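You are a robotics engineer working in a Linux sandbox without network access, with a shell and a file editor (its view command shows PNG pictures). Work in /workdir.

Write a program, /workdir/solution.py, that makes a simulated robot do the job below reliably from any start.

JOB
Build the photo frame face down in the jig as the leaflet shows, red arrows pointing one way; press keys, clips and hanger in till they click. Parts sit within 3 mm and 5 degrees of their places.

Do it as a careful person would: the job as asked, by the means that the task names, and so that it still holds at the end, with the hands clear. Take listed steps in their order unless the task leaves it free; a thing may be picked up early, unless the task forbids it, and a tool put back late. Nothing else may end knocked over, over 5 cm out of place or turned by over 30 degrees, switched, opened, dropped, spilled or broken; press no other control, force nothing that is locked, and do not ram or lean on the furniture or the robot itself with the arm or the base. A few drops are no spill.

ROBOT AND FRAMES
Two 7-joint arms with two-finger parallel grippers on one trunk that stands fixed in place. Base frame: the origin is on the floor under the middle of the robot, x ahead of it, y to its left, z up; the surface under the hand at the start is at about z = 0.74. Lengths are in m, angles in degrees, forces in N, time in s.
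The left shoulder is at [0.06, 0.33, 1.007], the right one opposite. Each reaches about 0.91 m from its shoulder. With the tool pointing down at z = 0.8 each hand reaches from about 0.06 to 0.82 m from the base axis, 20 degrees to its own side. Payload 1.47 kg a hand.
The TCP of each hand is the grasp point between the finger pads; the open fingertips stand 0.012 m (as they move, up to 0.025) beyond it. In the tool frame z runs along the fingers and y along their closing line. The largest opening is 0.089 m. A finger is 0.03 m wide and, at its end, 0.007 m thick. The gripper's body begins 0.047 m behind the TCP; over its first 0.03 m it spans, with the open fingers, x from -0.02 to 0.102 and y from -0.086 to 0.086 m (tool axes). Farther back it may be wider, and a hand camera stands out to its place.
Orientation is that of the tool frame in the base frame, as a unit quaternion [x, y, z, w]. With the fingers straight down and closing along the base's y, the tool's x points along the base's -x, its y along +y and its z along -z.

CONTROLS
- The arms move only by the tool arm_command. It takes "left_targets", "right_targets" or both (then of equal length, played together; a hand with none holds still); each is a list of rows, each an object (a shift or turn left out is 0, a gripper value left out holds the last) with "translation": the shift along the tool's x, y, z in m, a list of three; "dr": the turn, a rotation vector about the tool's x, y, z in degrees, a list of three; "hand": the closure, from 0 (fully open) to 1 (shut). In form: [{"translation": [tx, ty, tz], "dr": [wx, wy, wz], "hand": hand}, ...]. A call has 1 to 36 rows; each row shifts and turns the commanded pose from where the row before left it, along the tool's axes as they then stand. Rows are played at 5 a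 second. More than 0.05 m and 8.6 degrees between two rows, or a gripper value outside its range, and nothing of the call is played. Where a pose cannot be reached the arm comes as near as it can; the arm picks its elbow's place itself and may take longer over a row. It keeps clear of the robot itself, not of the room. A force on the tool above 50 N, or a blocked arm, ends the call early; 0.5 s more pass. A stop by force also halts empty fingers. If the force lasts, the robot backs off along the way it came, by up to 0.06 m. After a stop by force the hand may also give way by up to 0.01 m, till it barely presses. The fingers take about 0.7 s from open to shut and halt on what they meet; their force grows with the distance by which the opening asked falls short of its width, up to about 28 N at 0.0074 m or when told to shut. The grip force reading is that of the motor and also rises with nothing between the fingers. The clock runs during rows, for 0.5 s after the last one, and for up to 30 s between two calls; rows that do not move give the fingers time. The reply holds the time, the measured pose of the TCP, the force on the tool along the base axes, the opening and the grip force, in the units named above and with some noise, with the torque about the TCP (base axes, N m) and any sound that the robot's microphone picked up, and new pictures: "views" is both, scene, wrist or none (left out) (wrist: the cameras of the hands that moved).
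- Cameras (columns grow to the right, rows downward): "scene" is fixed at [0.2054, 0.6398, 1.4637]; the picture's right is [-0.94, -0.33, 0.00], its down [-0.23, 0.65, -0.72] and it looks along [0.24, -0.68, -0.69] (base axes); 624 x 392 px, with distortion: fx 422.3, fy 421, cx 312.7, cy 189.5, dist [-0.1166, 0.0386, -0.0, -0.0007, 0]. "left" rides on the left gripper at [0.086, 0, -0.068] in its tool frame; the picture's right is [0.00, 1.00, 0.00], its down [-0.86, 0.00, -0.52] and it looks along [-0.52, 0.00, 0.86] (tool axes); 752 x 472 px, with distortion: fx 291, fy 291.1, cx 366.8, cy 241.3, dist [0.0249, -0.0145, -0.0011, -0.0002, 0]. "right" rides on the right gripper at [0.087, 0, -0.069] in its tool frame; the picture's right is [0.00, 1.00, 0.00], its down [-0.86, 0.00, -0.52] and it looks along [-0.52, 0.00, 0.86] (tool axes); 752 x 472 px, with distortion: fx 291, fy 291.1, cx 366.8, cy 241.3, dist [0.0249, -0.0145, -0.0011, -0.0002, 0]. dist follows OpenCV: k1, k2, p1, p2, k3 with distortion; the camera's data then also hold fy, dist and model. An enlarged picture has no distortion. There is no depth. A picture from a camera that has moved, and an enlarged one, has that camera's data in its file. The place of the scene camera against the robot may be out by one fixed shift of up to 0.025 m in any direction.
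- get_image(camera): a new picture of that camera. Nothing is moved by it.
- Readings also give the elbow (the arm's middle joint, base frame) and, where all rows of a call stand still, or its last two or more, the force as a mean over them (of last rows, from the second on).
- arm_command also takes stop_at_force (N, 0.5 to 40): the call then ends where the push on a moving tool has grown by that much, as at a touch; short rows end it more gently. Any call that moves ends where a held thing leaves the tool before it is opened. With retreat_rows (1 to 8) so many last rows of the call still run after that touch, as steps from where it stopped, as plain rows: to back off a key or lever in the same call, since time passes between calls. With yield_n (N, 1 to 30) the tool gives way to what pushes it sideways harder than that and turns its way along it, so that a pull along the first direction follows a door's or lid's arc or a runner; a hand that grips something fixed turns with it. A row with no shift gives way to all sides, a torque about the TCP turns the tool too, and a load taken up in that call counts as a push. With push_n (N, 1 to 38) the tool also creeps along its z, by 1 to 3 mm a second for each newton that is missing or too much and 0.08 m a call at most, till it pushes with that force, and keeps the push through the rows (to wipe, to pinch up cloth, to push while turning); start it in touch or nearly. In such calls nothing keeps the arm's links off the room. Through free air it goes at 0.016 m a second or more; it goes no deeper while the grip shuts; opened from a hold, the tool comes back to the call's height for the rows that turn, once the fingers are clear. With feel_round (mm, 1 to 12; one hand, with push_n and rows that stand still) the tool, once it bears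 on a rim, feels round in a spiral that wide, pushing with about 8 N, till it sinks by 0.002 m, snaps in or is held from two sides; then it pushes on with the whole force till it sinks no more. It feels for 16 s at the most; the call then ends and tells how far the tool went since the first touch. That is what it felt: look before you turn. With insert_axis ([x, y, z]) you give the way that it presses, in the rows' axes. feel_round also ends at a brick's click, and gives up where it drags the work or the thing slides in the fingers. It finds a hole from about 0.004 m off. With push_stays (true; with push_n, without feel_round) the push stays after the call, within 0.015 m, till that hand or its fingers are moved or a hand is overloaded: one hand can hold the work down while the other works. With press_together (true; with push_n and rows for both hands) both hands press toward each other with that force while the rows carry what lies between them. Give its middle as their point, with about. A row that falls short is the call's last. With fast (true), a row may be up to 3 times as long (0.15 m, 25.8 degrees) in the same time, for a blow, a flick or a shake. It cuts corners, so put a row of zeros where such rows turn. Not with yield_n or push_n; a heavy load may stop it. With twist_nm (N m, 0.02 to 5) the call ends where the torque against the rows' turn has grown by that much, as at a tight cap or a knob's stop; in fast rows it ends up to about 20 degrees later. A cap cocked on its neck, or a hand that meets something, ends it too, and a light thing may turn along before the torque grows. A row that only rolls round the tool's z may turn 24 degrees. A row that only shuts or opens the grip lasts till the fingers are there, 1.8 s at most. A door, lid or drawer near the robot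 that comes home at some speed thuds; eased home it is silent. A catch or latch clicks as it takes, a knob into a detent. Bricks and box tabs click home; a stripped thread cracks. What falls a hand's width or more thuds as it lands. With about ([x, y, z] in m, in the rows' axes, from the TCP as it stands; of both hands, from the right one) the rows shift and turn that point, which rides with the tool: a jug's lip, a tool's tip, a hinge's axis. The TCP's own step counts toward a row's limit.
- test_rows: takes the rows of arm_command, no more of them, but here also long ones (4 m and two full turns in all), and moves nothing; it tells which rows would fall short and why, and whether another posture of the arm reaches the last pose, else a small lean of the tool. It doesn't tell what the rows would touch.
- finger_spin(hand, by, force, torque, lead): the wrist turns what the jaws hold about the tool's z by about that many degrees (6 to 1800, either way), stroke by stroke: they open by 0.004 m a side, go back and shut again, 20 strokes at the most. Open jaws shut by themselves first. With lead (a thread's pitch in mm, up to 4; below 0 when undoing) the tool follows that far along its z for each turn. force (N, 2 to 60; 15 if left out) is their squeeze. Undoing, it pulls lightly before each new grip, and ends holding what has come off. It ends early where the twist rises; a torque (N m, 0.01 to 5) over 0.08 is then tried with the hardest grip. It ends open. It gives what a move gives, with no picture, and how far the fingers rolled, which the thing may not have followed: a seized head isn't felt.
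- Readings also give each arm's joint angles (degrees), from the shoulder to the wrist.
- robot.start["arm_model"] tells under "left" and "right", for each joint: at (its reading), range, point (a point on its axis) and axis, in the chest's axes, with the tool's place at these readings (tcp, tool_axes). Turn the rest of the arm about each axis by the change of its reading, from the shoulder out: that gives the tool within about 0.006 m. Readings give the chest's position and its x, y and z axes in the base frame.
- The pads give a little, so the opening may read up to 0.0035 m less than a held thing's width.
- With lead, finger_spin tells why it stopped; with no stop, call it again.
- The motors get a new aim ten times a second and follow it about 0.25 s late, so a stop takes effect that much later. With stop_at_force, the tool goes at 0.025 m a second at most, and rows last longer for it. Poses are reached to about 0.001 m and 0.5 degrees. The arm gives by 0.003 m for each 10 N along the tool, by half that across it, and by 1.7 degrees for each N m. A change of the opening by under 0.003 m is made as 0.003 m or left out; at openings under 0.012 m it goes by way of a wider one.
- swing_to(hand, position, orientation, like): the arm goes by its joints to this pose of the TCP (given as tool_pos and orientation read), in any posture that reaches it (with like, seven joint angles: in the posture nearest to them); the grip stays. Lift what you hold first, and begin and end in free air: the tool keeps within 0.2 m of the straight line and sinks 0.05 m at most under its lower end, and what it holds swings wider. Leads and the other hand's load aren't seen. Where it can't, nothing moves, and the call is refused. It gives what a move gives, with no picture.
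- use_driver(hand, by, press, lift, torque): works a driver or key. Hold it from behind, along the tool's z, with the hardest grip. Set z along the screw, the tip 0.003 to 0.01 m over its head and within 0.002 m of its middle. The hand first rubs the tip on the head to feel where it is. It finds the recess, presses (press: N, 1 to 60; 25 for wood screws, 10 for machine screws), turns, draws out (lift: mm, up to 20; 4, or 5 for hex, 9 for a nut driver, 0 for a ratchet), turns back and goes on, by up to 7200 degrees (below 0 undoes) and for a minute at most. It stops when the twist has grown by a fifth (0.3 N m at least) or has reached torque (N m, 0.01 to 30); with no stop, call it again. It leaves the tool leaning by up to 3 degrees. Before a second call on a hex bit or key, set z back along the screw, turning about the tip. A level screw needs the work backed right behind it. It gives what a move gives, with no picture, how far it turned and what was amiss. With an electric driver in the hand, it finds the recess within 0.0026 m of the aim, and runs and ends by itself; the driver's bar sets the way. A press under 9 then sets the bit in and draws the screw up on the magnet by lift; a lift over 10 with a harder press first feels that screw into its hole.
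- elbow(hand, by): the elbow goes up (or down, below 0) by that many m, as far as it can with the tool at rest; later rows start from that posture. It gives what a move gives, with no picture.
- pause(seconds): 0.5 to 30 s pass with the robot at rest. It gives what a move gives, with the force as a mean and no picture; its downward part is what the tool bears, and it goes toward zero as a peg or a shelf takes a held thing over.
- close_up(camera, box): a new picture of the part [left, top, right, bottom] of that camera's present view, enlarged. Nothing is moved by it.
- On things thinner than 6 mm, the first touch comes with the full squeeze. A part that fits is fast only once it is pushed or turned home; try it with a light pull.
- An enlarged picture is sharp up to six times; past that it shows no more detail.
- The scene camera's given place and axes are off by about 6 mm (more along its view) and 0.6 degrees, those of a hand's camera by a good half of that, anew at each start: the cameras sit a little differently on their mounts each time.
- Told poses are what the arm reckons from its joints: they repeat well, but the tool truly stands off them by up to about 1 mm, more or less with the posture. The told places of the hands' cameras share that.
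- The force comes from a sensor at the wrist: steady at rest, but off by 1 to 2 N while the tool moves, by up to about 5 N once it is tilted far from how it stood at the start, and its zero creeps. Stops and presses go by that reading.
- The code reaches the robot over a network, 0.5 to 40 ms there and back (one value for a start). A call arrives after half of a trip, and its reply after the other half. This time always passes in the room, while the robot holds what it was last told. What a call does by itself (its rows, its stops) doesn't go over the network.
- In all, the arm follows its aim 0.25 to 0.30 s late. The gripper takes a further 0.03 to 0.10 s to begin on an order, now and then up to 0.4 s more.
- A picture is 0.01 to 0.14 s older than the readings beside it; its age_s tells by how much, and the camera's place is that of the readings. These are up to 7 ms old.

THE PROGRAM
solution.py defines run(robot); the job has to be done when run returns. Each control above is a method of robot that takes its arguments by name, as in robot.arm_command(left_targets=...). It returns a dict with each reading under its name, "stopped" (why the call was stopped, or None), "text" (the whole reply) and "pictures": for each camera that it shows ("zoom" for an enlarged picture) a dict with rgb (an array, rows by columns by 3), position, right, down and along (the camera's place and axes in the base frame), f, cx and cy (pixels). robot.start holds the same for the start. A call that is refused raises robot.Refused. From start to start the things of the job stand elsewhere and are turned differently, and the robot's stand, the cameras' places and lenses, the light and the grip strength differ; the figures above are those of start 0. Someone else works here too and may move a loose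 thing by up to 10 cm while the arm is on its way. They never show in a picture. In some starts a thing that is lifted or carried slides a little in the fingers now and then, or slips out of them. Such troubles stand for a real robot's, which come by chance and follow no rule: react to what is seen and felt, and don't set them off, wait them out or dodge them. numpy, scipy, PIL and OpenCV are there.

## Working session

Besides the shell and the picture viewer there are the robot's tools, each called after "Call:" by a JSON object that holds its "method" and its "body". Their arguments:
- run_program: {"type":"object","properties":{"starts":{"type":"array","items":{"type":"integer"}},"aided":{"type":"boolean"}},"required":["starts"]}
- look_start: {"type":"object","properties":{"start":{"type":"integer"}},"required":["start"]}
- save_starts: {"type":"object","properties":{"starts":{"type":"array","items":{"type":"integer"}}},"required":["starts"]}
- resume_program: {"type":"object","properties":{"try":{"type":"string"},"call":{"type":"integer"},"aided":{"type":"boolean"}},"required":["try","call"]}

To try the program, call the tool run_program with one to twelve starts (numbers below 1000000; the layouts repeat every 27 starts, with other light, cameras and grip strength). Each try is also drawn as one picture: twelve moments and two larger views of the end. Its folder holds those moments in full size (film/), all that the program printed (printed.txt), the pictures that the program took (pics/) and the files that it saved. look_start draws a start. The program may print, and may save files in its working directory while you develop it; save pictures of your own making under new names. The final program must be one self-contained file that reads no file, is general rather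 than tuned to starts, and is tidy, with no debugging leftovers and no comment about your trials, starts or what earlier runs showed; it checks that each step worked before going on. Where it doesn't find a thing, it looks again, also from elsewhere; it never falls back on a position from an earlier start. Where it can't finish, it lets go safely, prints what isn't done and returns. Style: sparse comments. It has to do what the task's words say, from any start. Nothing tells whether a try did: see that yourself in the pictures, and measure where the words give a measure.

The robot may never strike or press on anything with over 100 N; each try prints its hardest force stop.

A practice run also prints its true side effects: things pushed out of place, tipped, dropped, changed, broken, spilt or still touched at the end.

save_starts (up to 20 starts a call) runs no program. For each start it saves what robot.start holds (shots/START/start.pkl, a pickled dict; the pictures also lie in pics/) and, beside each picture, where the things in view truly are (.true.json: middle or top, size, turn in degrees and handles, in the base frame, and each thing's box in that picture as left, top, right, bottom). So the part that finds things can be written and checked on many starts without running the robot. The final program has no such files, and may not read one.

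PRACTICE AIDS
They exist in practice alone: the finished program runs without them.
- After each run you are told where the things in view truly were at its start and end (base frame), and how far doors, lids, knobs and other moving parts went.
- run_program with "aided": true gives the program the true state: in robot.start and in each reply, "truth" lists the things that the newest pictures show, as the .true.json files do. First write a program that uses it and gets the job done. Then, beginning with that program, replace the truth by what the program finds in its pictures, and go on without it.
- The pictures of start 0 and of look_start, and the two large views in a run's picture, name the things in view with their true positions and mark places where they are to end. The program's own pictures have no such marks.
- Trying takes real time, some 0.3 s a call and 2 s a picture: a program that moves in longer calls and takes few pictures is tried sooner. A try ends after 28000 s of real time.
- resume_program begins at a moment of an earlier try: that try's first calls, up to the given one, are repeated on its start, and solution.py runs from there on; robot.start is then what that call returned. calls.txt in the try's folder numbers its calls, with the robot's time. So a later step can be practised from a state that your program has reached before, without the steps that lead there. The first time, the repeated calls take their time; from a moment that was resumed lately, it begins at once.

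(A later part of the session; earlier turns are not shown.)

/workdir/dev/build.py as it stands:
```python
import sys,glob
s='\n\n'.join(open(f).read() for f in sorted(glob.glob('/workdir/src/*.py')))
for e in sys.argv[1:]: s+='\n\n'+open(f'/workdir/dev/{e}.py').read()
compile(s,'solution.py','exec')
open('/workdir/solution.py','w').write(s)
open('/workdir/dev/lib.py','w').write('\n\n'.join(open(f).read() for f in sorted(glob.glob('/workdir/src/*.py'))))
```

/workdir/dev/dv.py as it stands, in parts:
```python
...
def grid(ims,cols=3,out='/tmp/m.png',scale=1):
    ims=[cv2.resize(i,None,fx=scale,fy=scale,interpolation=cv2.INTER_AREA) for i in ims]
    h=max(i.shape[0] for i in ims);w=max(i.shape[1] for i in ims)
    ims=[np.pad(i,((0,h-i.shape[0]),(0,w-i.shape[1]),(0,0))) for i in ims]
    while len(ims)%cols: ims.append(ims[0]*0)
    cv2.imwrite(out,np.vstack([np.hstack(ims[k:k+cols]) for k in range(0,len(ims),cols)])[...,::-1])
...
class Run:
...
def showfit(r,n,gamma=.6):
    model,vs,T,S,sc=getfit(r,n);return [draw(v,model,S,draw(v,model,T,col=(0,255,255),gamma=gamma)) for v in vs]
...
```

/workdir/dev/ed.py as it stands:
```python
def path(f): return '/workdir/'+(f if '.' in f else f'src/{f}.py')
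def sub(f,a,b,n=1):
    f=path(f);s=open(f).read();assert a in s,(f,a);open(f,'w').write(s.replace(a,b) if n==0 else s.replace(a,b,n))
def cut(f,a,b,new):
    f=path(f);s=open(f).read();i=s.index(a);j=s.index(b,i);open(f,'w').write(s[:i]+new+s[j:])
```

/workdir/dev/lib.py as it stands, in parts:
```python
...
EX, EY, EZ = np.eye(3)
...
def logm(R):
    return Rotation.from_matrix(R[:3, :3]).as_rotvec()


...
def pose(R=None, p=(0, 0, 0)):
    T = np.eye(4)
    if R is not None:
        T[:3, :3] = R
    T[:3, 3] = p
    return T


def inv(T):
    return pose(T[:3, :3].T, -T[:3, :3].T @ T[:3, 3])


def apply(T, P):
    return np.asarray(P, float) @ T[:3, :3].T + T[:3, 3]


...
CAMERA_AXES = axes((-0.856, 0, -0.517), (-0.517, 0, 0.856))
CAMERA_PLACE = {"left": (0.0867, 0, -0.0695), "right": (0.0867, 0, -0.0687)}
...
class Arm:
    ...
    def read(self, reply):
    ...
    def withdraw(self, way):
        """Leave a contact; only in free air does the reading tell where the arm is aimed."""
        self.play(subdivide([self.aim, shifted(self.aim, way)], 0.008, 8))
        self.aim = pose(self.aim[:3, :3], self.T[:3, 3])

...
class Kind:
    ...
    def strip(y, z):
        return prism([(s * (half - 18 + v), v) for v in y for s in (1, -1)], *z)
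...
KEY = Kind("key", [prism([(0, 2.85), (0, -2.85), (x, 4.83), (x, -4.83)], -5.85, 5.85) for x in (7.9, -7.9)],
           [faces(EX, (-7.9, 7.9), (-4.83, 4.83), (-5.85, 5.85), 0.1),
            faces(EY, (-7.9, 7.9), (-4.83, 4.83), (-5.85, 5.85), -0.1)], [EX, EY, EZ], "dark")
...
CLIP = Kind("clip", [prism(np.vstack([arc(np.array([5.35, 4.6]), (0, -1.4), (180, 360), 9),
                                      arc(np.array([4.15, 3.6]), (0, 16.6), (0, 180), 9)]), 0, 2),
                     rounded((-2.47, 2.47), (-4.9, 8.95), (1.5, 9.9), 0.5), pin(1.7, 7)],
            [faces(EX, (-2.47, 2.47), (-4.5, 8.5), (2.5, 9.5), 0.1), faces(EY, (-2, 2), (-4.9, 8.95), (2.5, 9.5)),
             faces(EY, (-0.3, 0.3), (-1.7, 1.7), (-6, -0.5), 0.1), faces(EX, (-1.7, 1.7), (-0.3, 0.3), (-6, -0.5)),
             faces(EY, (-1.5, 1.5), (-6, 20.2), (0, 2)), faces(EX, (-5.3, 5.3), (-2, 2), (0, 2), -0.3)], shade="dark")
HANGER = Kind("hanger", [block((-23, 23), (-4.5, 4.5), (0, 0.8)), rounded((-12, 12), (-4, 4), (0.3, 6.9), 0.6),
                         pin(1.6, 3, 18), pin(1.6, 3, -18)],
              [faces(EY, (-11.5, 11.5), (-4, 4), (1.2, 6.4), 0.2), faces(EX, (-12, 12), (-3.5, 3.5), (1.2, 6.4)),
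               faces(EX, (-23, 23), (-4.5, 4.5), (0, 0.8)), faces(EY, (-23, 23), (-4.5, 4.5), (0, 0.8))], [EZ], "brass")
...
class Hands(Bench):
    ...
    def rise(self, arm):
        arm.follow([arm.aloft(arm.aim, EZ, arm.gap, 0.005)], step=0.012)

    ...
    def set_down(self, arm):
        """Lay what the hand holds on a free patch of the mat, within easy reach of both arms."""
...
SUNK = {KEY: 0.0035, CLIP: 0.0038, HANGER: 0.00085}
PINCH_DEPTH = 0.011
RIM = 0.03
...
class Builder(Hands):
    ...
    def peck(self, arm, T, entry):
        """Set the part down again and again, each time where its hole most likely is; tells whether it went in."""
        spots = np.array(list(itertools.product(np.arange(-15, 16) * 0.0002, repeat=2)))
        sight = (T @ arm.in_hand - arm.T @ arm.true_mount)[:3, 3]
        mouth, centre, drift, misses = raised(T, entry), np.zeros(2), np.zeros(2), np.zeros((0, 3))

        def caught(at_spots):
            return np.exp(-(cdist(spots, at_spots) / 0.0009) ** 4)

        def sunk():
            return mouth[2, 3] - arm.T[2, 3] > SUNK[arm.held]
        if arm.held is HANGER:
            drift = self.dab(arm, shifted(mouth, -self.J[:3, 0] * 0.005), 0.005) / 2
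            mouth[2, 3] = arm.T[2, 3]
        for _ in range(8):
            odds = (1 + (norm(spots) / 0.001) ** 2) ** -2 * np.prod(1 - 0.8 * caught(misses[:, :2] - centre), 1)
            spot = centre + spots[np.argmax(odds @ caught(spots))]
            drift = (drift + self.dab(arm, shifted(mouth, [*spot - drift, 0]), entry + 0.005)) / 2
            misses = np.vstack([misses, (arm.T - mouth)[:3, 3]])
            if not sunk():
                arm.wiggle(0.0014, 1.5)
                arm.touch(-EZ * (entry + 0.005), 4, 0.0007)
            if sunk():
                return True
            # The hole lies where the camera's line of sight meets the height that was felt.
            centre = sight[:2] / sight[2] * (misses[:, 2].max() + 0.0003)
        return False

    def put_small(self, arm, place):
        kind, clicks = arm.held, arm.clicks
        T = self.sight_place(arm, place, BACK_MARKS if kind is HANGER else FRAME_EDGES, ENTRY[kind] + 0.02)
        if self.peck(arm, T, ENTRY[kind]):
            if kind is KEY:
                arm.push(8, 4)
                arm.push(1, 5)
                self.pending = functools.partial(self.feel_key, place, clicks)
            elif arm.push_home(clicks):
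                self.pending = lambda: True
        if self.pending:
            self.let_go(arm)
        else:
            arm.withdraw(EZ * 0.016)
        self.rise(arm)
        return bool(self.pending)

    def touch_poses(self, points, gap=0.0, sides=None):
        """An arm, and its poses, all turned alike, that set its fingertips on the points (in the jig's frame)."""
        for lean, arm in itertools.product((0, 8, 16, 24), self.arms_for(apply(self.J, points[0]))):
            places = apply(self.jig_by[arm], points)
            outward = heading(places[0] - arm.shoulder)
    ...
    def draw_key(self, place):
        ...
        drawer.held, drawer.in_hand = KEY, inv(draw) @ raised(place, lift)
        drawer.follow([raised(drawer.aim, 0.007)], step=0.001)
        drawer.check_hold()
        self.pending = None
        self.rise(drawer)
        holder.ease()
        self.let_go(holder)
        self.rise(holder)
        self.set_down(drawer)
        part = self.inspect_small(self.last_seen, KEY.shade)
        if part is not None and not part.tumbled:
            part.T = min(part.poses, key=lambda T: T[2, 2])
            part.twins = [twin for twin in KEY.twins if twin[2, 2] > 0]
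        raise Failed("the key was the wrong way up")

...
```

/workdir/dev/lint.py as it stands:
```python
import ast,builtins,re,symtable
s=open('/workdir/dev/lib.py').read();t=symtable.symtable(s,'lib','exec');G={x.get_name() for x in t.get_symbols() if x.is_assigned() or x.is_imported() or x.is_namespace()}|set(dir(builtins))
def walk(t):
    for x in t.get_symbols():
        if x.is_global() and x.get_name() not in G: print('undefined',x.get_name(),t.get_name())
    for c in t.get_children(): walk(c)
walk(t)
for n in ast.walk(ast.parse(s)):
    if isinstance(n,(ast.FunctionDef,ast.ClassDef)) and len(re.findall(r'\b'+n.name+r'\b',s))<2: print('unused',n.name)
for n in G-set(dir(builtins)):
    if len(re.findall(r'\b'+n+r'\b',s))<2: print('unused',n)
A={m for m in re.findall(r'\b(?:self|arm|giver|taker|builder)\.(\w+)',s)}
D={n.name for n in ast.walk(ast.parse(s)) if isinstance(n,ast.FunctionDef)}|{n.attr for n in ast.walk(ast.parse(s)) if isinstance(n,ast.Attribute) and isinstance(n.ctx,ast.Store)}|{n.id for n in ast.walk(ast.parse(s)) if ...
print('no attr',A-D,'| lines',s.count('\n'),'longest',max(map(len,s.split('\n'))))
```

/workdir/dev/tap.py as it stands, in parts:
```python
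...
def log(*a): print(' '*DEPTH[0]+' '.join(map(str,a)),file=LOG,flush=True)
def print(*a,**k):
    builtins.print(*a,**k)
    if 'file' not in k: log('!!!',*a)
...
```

```bash
cd /workdir && cat > dev/t2.py <<'E'
from dv import *
for n in ('032_start203','033_start203','037_start203','030_start185','031_start185'):
    r=Run(n)
    for a in('left','right'):
        d=[d for d in r.D if d['arm']==a][-1]
        M=inv(d['tool'])@d['C'];N=pose(CAMERA_AXES,CAMERA_PLACE[a]);E=M@inv(N)
        print(n,a,(M-N)[:3,3]*1000,np.degrees(logm(E)),'at tip',(apply(E,EZ*.03)-EZ*.03)*1000,'at 65',(apply(E,EZ*.065)-EZ*.065)*1000)
r=Run('037_start203')
ims=[]
for k in (16,23,70,77): ims+=showfit(r,k)
grid(ims,2)
E
cd dev; python3 t2.py; cd ..; grep -A9 "> put_small" runs/037_start203/log.txt | grep "marks\|put_small" | awk '/fit[0-9]* marks/{if(m++>1)next} !/fit[0-9]* marks/{m=0} {print}' | cut -c1-120
```

```text
032_start203 left [-3.74 -4.48  3.7 ] [-0.05 -0.2  -0.06] at tip [-4.08 -4.31  3.41] at 65 [-4.2  -4.28  3.4 ]
032_start203 right [-2.56 -2.81 -0.74] [-0.02 -0.37  0.12] at tip [-3.2  -2.97 -1.3 ] at 65 [-3.43 -2.96 -1.3 ]
033_start203 left [-0.  0.  0.] [0. 0. 0.] at tip [ 0.  0. -0.] at 65 [ 0.  0. -0.]
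033_start203 right [-0.  0.  0.] [-0. -0. -0.] at tip [ 0. -0. -0.] at 65 [ 0. -0. -0.]
037_start203 left [-3.64 -4.38  3.75] [-0.03 -0.25 -0.02] at tip [-4.08 -4.3   3.37] at 65 [-4.23 -4.28  3.37]
037_start203 right [-2.57 -2.84 -0.69] [-0.02 -0.38  0.11] at tip [-3.23 -2.97 -1.27] at 65 [-3.46 -2.96 -1.27]
030_start185 left [ 3.16  3.56 -1.25] [-0.04 -0.25 -0.28] at tip [ 2.73  4.06 -1.64] at 65 [ 2.57  4.09 -1.64]
030_start185 right [-0.2   1.39  3.71] [-0.07 -0.07  0.33] at tip [-0.32  1.02  3.6 ] at 65 [-0.37  1.06  3.6 ]
031_start185 left [ 3.63  3.64 -1.36] [-0.03 -0.42 -0.25] at tip [ 2.9   4.07 -2.  ] at 65 [ 2.65  4.09 -2.  ]
031_start185 right [-0.08  1.32  3.85] [-0.07 -0.16  0.3 ] at tip [-0.36  1.    3.6 ] at 65 [-0.46  1.05  3.6 ]
> put_small #179 left T[-92. -67.  24.]
 fit16 marks [v35 v36] 0.99 [ 0.52 -0.07 -0.13] [-0.05  0.02 -0.03] 
 fit17 marks [v35 v36] 0.98 [-1.05 -0.04 -0.36] [-0.06 -0.01  0.01] 
> put_small #249 left T[-92. -67.  24.]
 fit24 marks [v38 v39] 0.78 [-0.19 -0.66  1.34] [ 0.01 -0.02 -0.39] 
 fit25 marks [v38 v39] 0.81 [-1.3  -0.46 -0.65] [-0.03  0.06  0.36] 
> put_small #370 left T[-92. -67.  24.]
 fit33 marks [v51 v52] 0.90 [-0.25  0.93 -0.69] [-0.03  0.    0.1 ] 
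 fit34 marks [v51 v52] 0.90 [-1.82  0.94 -0.73] [-0.03  0.01  0.11] 
> put_small #524 right T[-92. -67.  24.]
 fit61 marks [v65 v66] 0.95 [-0.57  0.05  0.04] [-0.08  0.03 -0.19] 
 fit62 marks [v65 v66] 0.95 [-2.    0.04  0.01] [-0.07  0.03 -0.19] 
> put_small #572 left T[-92.  67.  24.]
 fit70 marks [v70 v71] 0.69 [-0.67  0.9  -1.04] [-0.    0.01 -0.08] 
 fit71 marks [v70 v71] 0.74 [-1.76  1.42 -0.98] [-0.02  0.   -0.41] 
> put_small #653 left T[-92.  67.  24.]
 fit78 marks [v73 v74] 0.77 [ 1.06  0.78 -0.96] [-0.05 -0.03 -0.35] 
 fit79 marks [v73 v74] 0.77 [-0.53  0.79 -0.96] [-0.06 -0.03 -0.35] 
```

View /tmp/m.png

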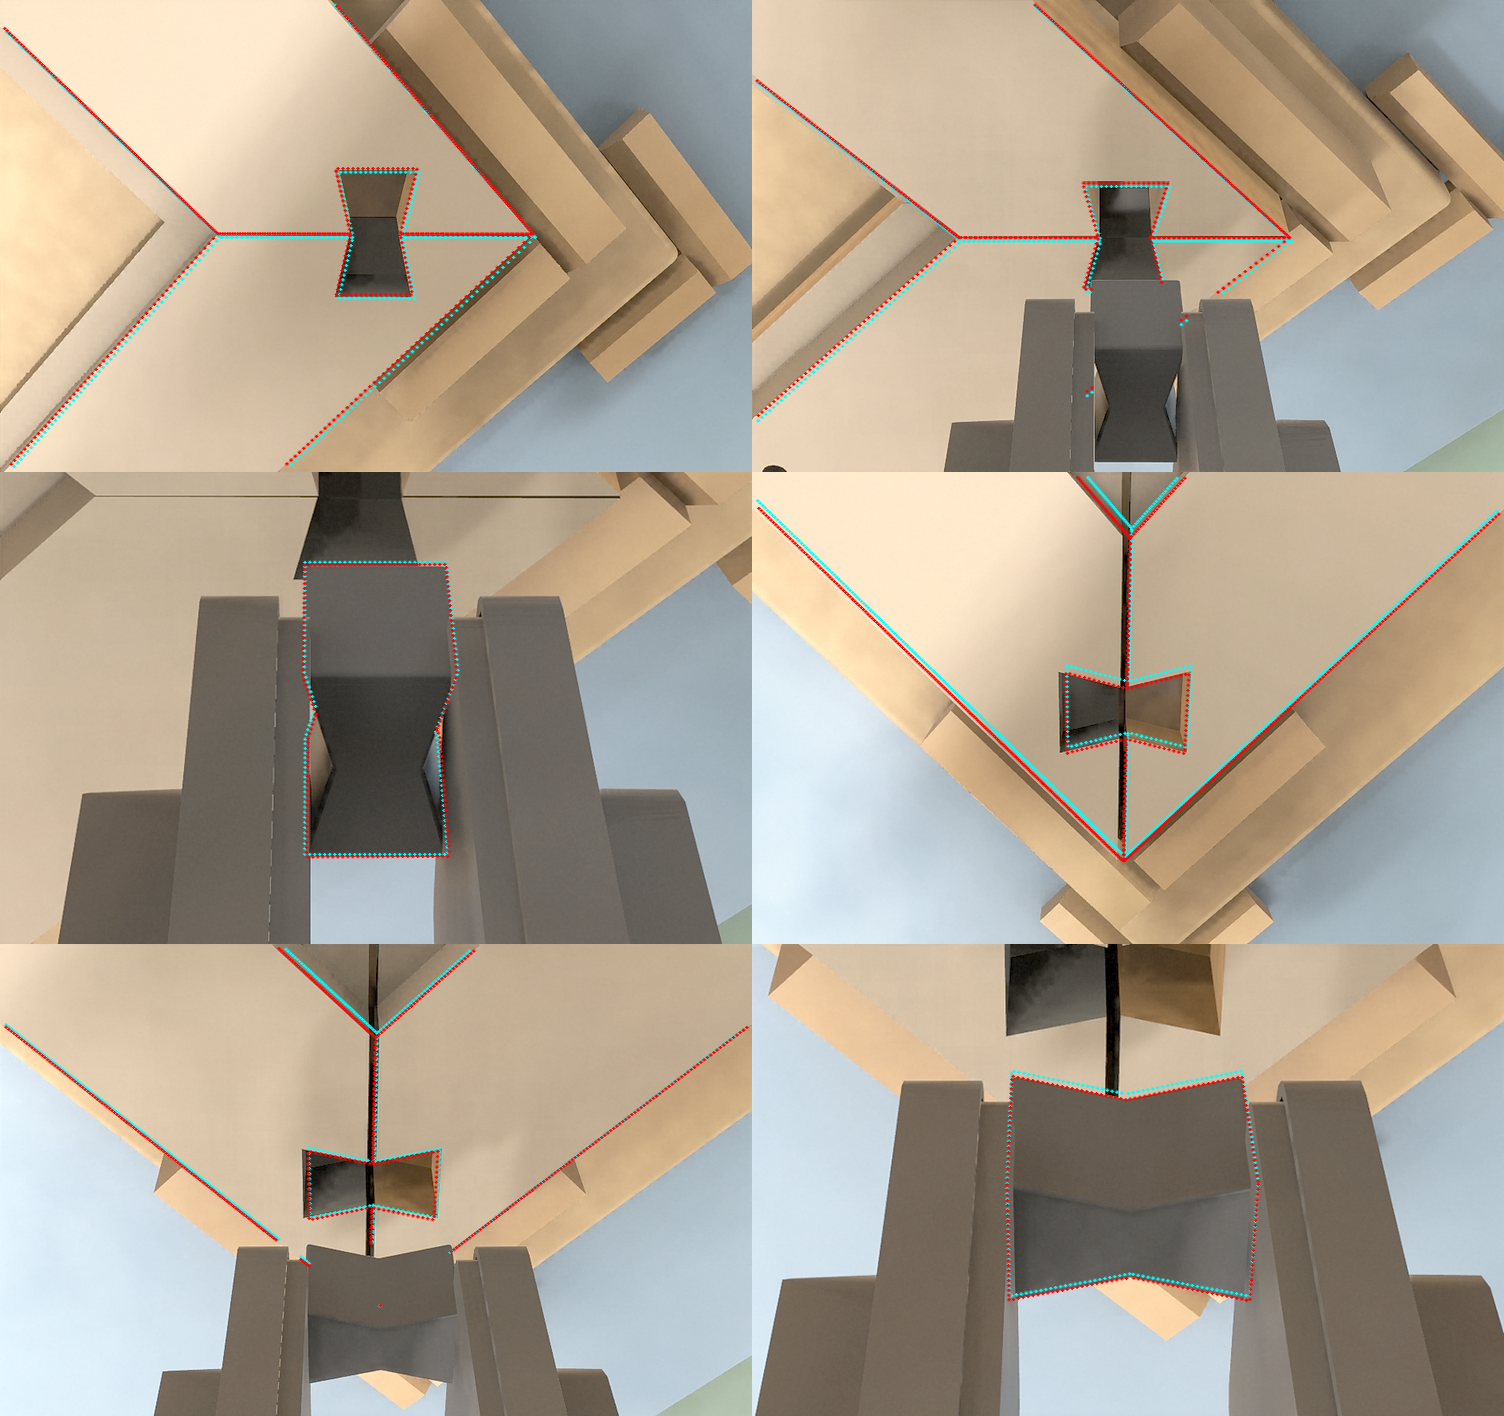

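```bash
cd /workdir && cat > dev/t2.py <<'E'
import glob,re,collections
C=collections.Counter()
for f in sorted(glob.glob('/workdir/runs/02[6-9]_*/log.txt')+glob.glob('/workdir/runs/03[0-7]_*/log.txt')):
    L=open(f).read().split('\n');w=0;last=None
    for l in L:
        l=l.strip()
        if l.startswith('> put_small'): w=0
        if l.startswith('wiggle'): w+=1
        if l.startswith('pecks key'): last=(int(l.split()[3]),w,l)
        if l.startswith('< put_small False') and last: C[('fail',)]+=1;print(f.split('/')[-2],'fail');last=None
        if l.startswith('heights') and last:
            h=float(re.search(r'\[ *(-?[\d.]+)',l).group(1));C[('proud' if h>.5 else 'flush',last[0],last[1])]+=1
            if h>.5 and last[1] or h<.5: print(f.split('/')[-2],h,last[1],last[2][:120])
            last=None
for k in sorted(C): print(k,C[k])
E
python3 dev/t2.py
```

```text
026_start95 fail
026_start95 -0.2 0 pecks key left 9 [ 0.8 -0.  11.2] [ 0.1  0.3 11.1] [ 0.1 -0.5 11.3] [-1.6  0.2 11.1] [-0.6  0.4 11.3] [-1.  -0.5 11.1] [
027_start95 -0.1 2 pecks key right 2 [ 0.2  0.2 11.9] [-0.3  0.3 12.1]
028_start113 0.99 1 pecks key left 2 [ 0.8  0.  11.6] [-0.1 -0.5  6. ]
028_start113 0.29 1 pecks key right 1 [-0.2  0.3 12.3]
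028_start115 1.22 1 pecks key right 1 [ 0.8 -0.4 11. ]
028_start115 1.1 1 pecks key left 1 [ 1.   0.1 11. ]
028_start115 -0.2 1 pecks key right 1 [ 0.6  0.1 11.8]
028_start116 fail
028_start116 -0.19 1 pecks key left 1 [ 0.2 -0.3 11.8]
028_start117 -0.09 2 pecks key left 2 [ 0.1 -0.4 11.2] [ 0.3  0.5 11.2]
028_start118 0.11 0 pecks key right 1 [-0.   0.1  4.3]
028_start118 0.09 1 pecks key right 1 [ 0.5 -0.3 11.5]
028_start121 1.0 1 pecks key right 1 [ 0.3  1.3 12.1]
028_start121 1.1 1 pecks key left 1 [-0.1  0.7 11.9]
028_start122 0.09 1 pecks key right 1 [ 0.7  0.4 12.3]
028_start122 0.21 0 pecks key left 1 [-0.2 -0.   6.1]
028_start123 -0.0 2 pecks key right 2 [ 0.2  0.  10.8] [ 0.1 -0.1 11. ]
028_start123 0.1 4 pecks key right 4 [ 0.   0.5 11.7] [-0.2 -0.6 11.6] [ 0.4 -0.1 11.7] [-1.2  0.4 11.7]
028_start123 0.8 1 pecks key right 1 [ 0.3 -0.8 12.2]
028_start129 1.2 1 pecks key left 1 [-0.1 -0.2  9.7]
028_start129 1.1 1 pecks key right 1 [ 0.1  0.1 10.9]
029_start140 0.1 2 pecks key right 2 [ 0.5 -0.7 12. ] [-0.   0.1 12. ]
029_start144 -0.0 1 pecks key left 1 [-0.5 -0.  11.8]
029_start144 0.9 1 pecks key left 1 [0.1 0.2 9. ]
029_start145 0.8 1 pecks key left 1 [-0.5 -0.1 10. ]
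029_start145 -0.5 0 pecks key right 1 [0.6 0.1 5.2]
029_start151 1.2 1 pecks key left 1 [0.1 0.3 9.2]
029_start152 0.09 5 pecks key left 6 [-0.2 -0.1 12.5] [ 0.4 -0.5 12.2] [ 0.2  0.2 12.2] [-1.2  1.4 12.2] [-0.9  0.2 12.2] [0.6 1.1 7. ]
029_start153 0.0 1 pecks key right 1 [ 0.4 -0.1 11.9]
029_start153 fail
029_start153 0.2 1 pecks key left 2 [ 0.1 -0.4 12.3] [-0.4  0.3  6.8]
029_start154 fail
029_start154 fail
029_start154 0.4 2 pecks key right 2 [ 0.8  0.8 11.6] [ 0.  -0.2 11.4]
029_start154 1.2 1 pecks key right 1 [-0.2 -0.7 11.3]
029_start157 1.01 1 pecks key left 1 [ 0.8  0.4 11.5]
029_start157 fail
029_start157 -0.01 0 pecks key right 1 [0.5 0.4 4.7]
029_start157 0.99 1 pecks key right 1 [ 0.6  0.3 10. ]
029_start159 -0.1 2 pecks key left 2 [-1.  -0.2 11.5] [-0.4 -0.2 11.4]
029_start159 0.9 1 pecks key left 1 [-0.1  0.2 12. ]
029_start160 0.1 2 pecks key right 2 [ 0.3  0.  11.6] [-0.7 -0.1 11.6]
030_start162 1.1 1 pecks key left 1 [ 0.1 -0.1  9.8]
030_start164 1.09 1 pecks key right 1 [-0.1  0.1 10.9]
030_start166 0.89 1 pecks key left 1 [0.1 0.1 9.4]
030_start166 -0.19 2 pecks key right 2 [-0.6  0.3 12.5] [ 0.5  0.5 12.2]
030_start169 0.1 1 pecks key right 1 [-0.1  0.  12.1]
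030_start170 -0.41 6 pecks key left 6 [-0.3 -0.5 10.7] [-0.3  0.1 10.6] [ 0.6  0.8 10.8] [ 0.6 -0.5 10.8] [-1.3  0.4 10.9] [ 0.1  0.2 10.6]
030_start178 0.2 1 pecks key left 1 [-0.1  0.7 10.8]
030_start182 0.1 1 pecks key right 1 [ 0.7  0.4 11.4]
032_start194 1.1 1 pecks key left 2 [ 0.5 -0.4  8.6] [-1.3  1.4  4.4]
032_start194 0.0 0 pecks key right 1 [0.4 0.4 6.1]
032_start198 -0.2 1 pecks key left 2 [ 0.2  0.7 11.7] [ 0.1 -0.2  5.1]
032_start198 0.9 1 pecks key left 1 [ 0.4  0.2 12.4]
032_start203 0.09 2 pecks key right 2 [ 0.7 -0.2 11. ] [-0.6  0.1 11.1]
032_start203 fail
032_start203 fail
032_start203 fail
032_start203 fail
032_start203 fail
032_start203 fail
032_start203 fail
032_start203 fail
032_start207 0.1 2 pecks key right 2 [ 1.1 -0.4 10.3] [-0.2 -0.7 10.1]
032_start207 0.9 1 pecks key right 1 [ 0.4  0.2 10. ]
032_start208 -0.29 1 pecks key right 1 [ 0.5  1.1 12. ]
032_start208 1.21 1 pecks key right 2 [-0.3 -0.8 10.8] [0.8 0.5 4.3]
037_start203 fail
037_start203 fail
037_start203 -0.0 3 pecks key left 3 [ 0.2 -0.  12.7] [-0.2 -1.1 12.8] [-1.5 -0.8 12.6]
037_start203 fail
('fail',) 17
('flush', 1, 0) 5
('flush', 1, 1) 11
('flush', 2, 1) 2
('flush', 2, 2) 10
('flush', 3, 3) 1
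('flush', 4, 4) 1
('flush', 6, 5) 1
('flush', 6, 6) 1
('flush', 9, 0) 1
('proud', 1, 0) 167
('proud', 1, 1) 19
('proud', 2, 1) 3
```

```bash
cd /workdir && cat > dev/t2.py <<'E'
from ed import *
sub('i_build','''PINCH_DEPTH''','''PECKS = {KEY: 2, CLIP: 8, HANGER: 8}
PINCH_DEPTH''')
sub('i_build','''        for _ in range(8):
            odds''','''        for _ in range(PECKS[arm.held]):
            odds''')
sub('i_build','''        self.set_down(drawer)
        part = self''','''        self.reject_key(drawer)

    def reject_key(self, arm):
        """Lay the held key down, and remember it as lying upside down."""
        self.set_down(arm)
        part = self''')
sub('i_build','''            arm.withdraw(EZ * 0.016)
        self.rise(arm)
        return bool(self.pending)
''','''            arm.withdraw(EZ * 0.016)
        self.rise(arm)
        if kind is KEY and not self.pending:
            # Only a key's lower end slips readily into the slot.
            self.located = False
            self.reject_key(arm)
        return bool(self.pending)
''')
E
cd dev && python3 t2.py && cd .. && python3 dev/build.py tap && python3 dev/lint.py
```

```text
unused run
unused run
no attr set() | lines 2605 longest 120
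```

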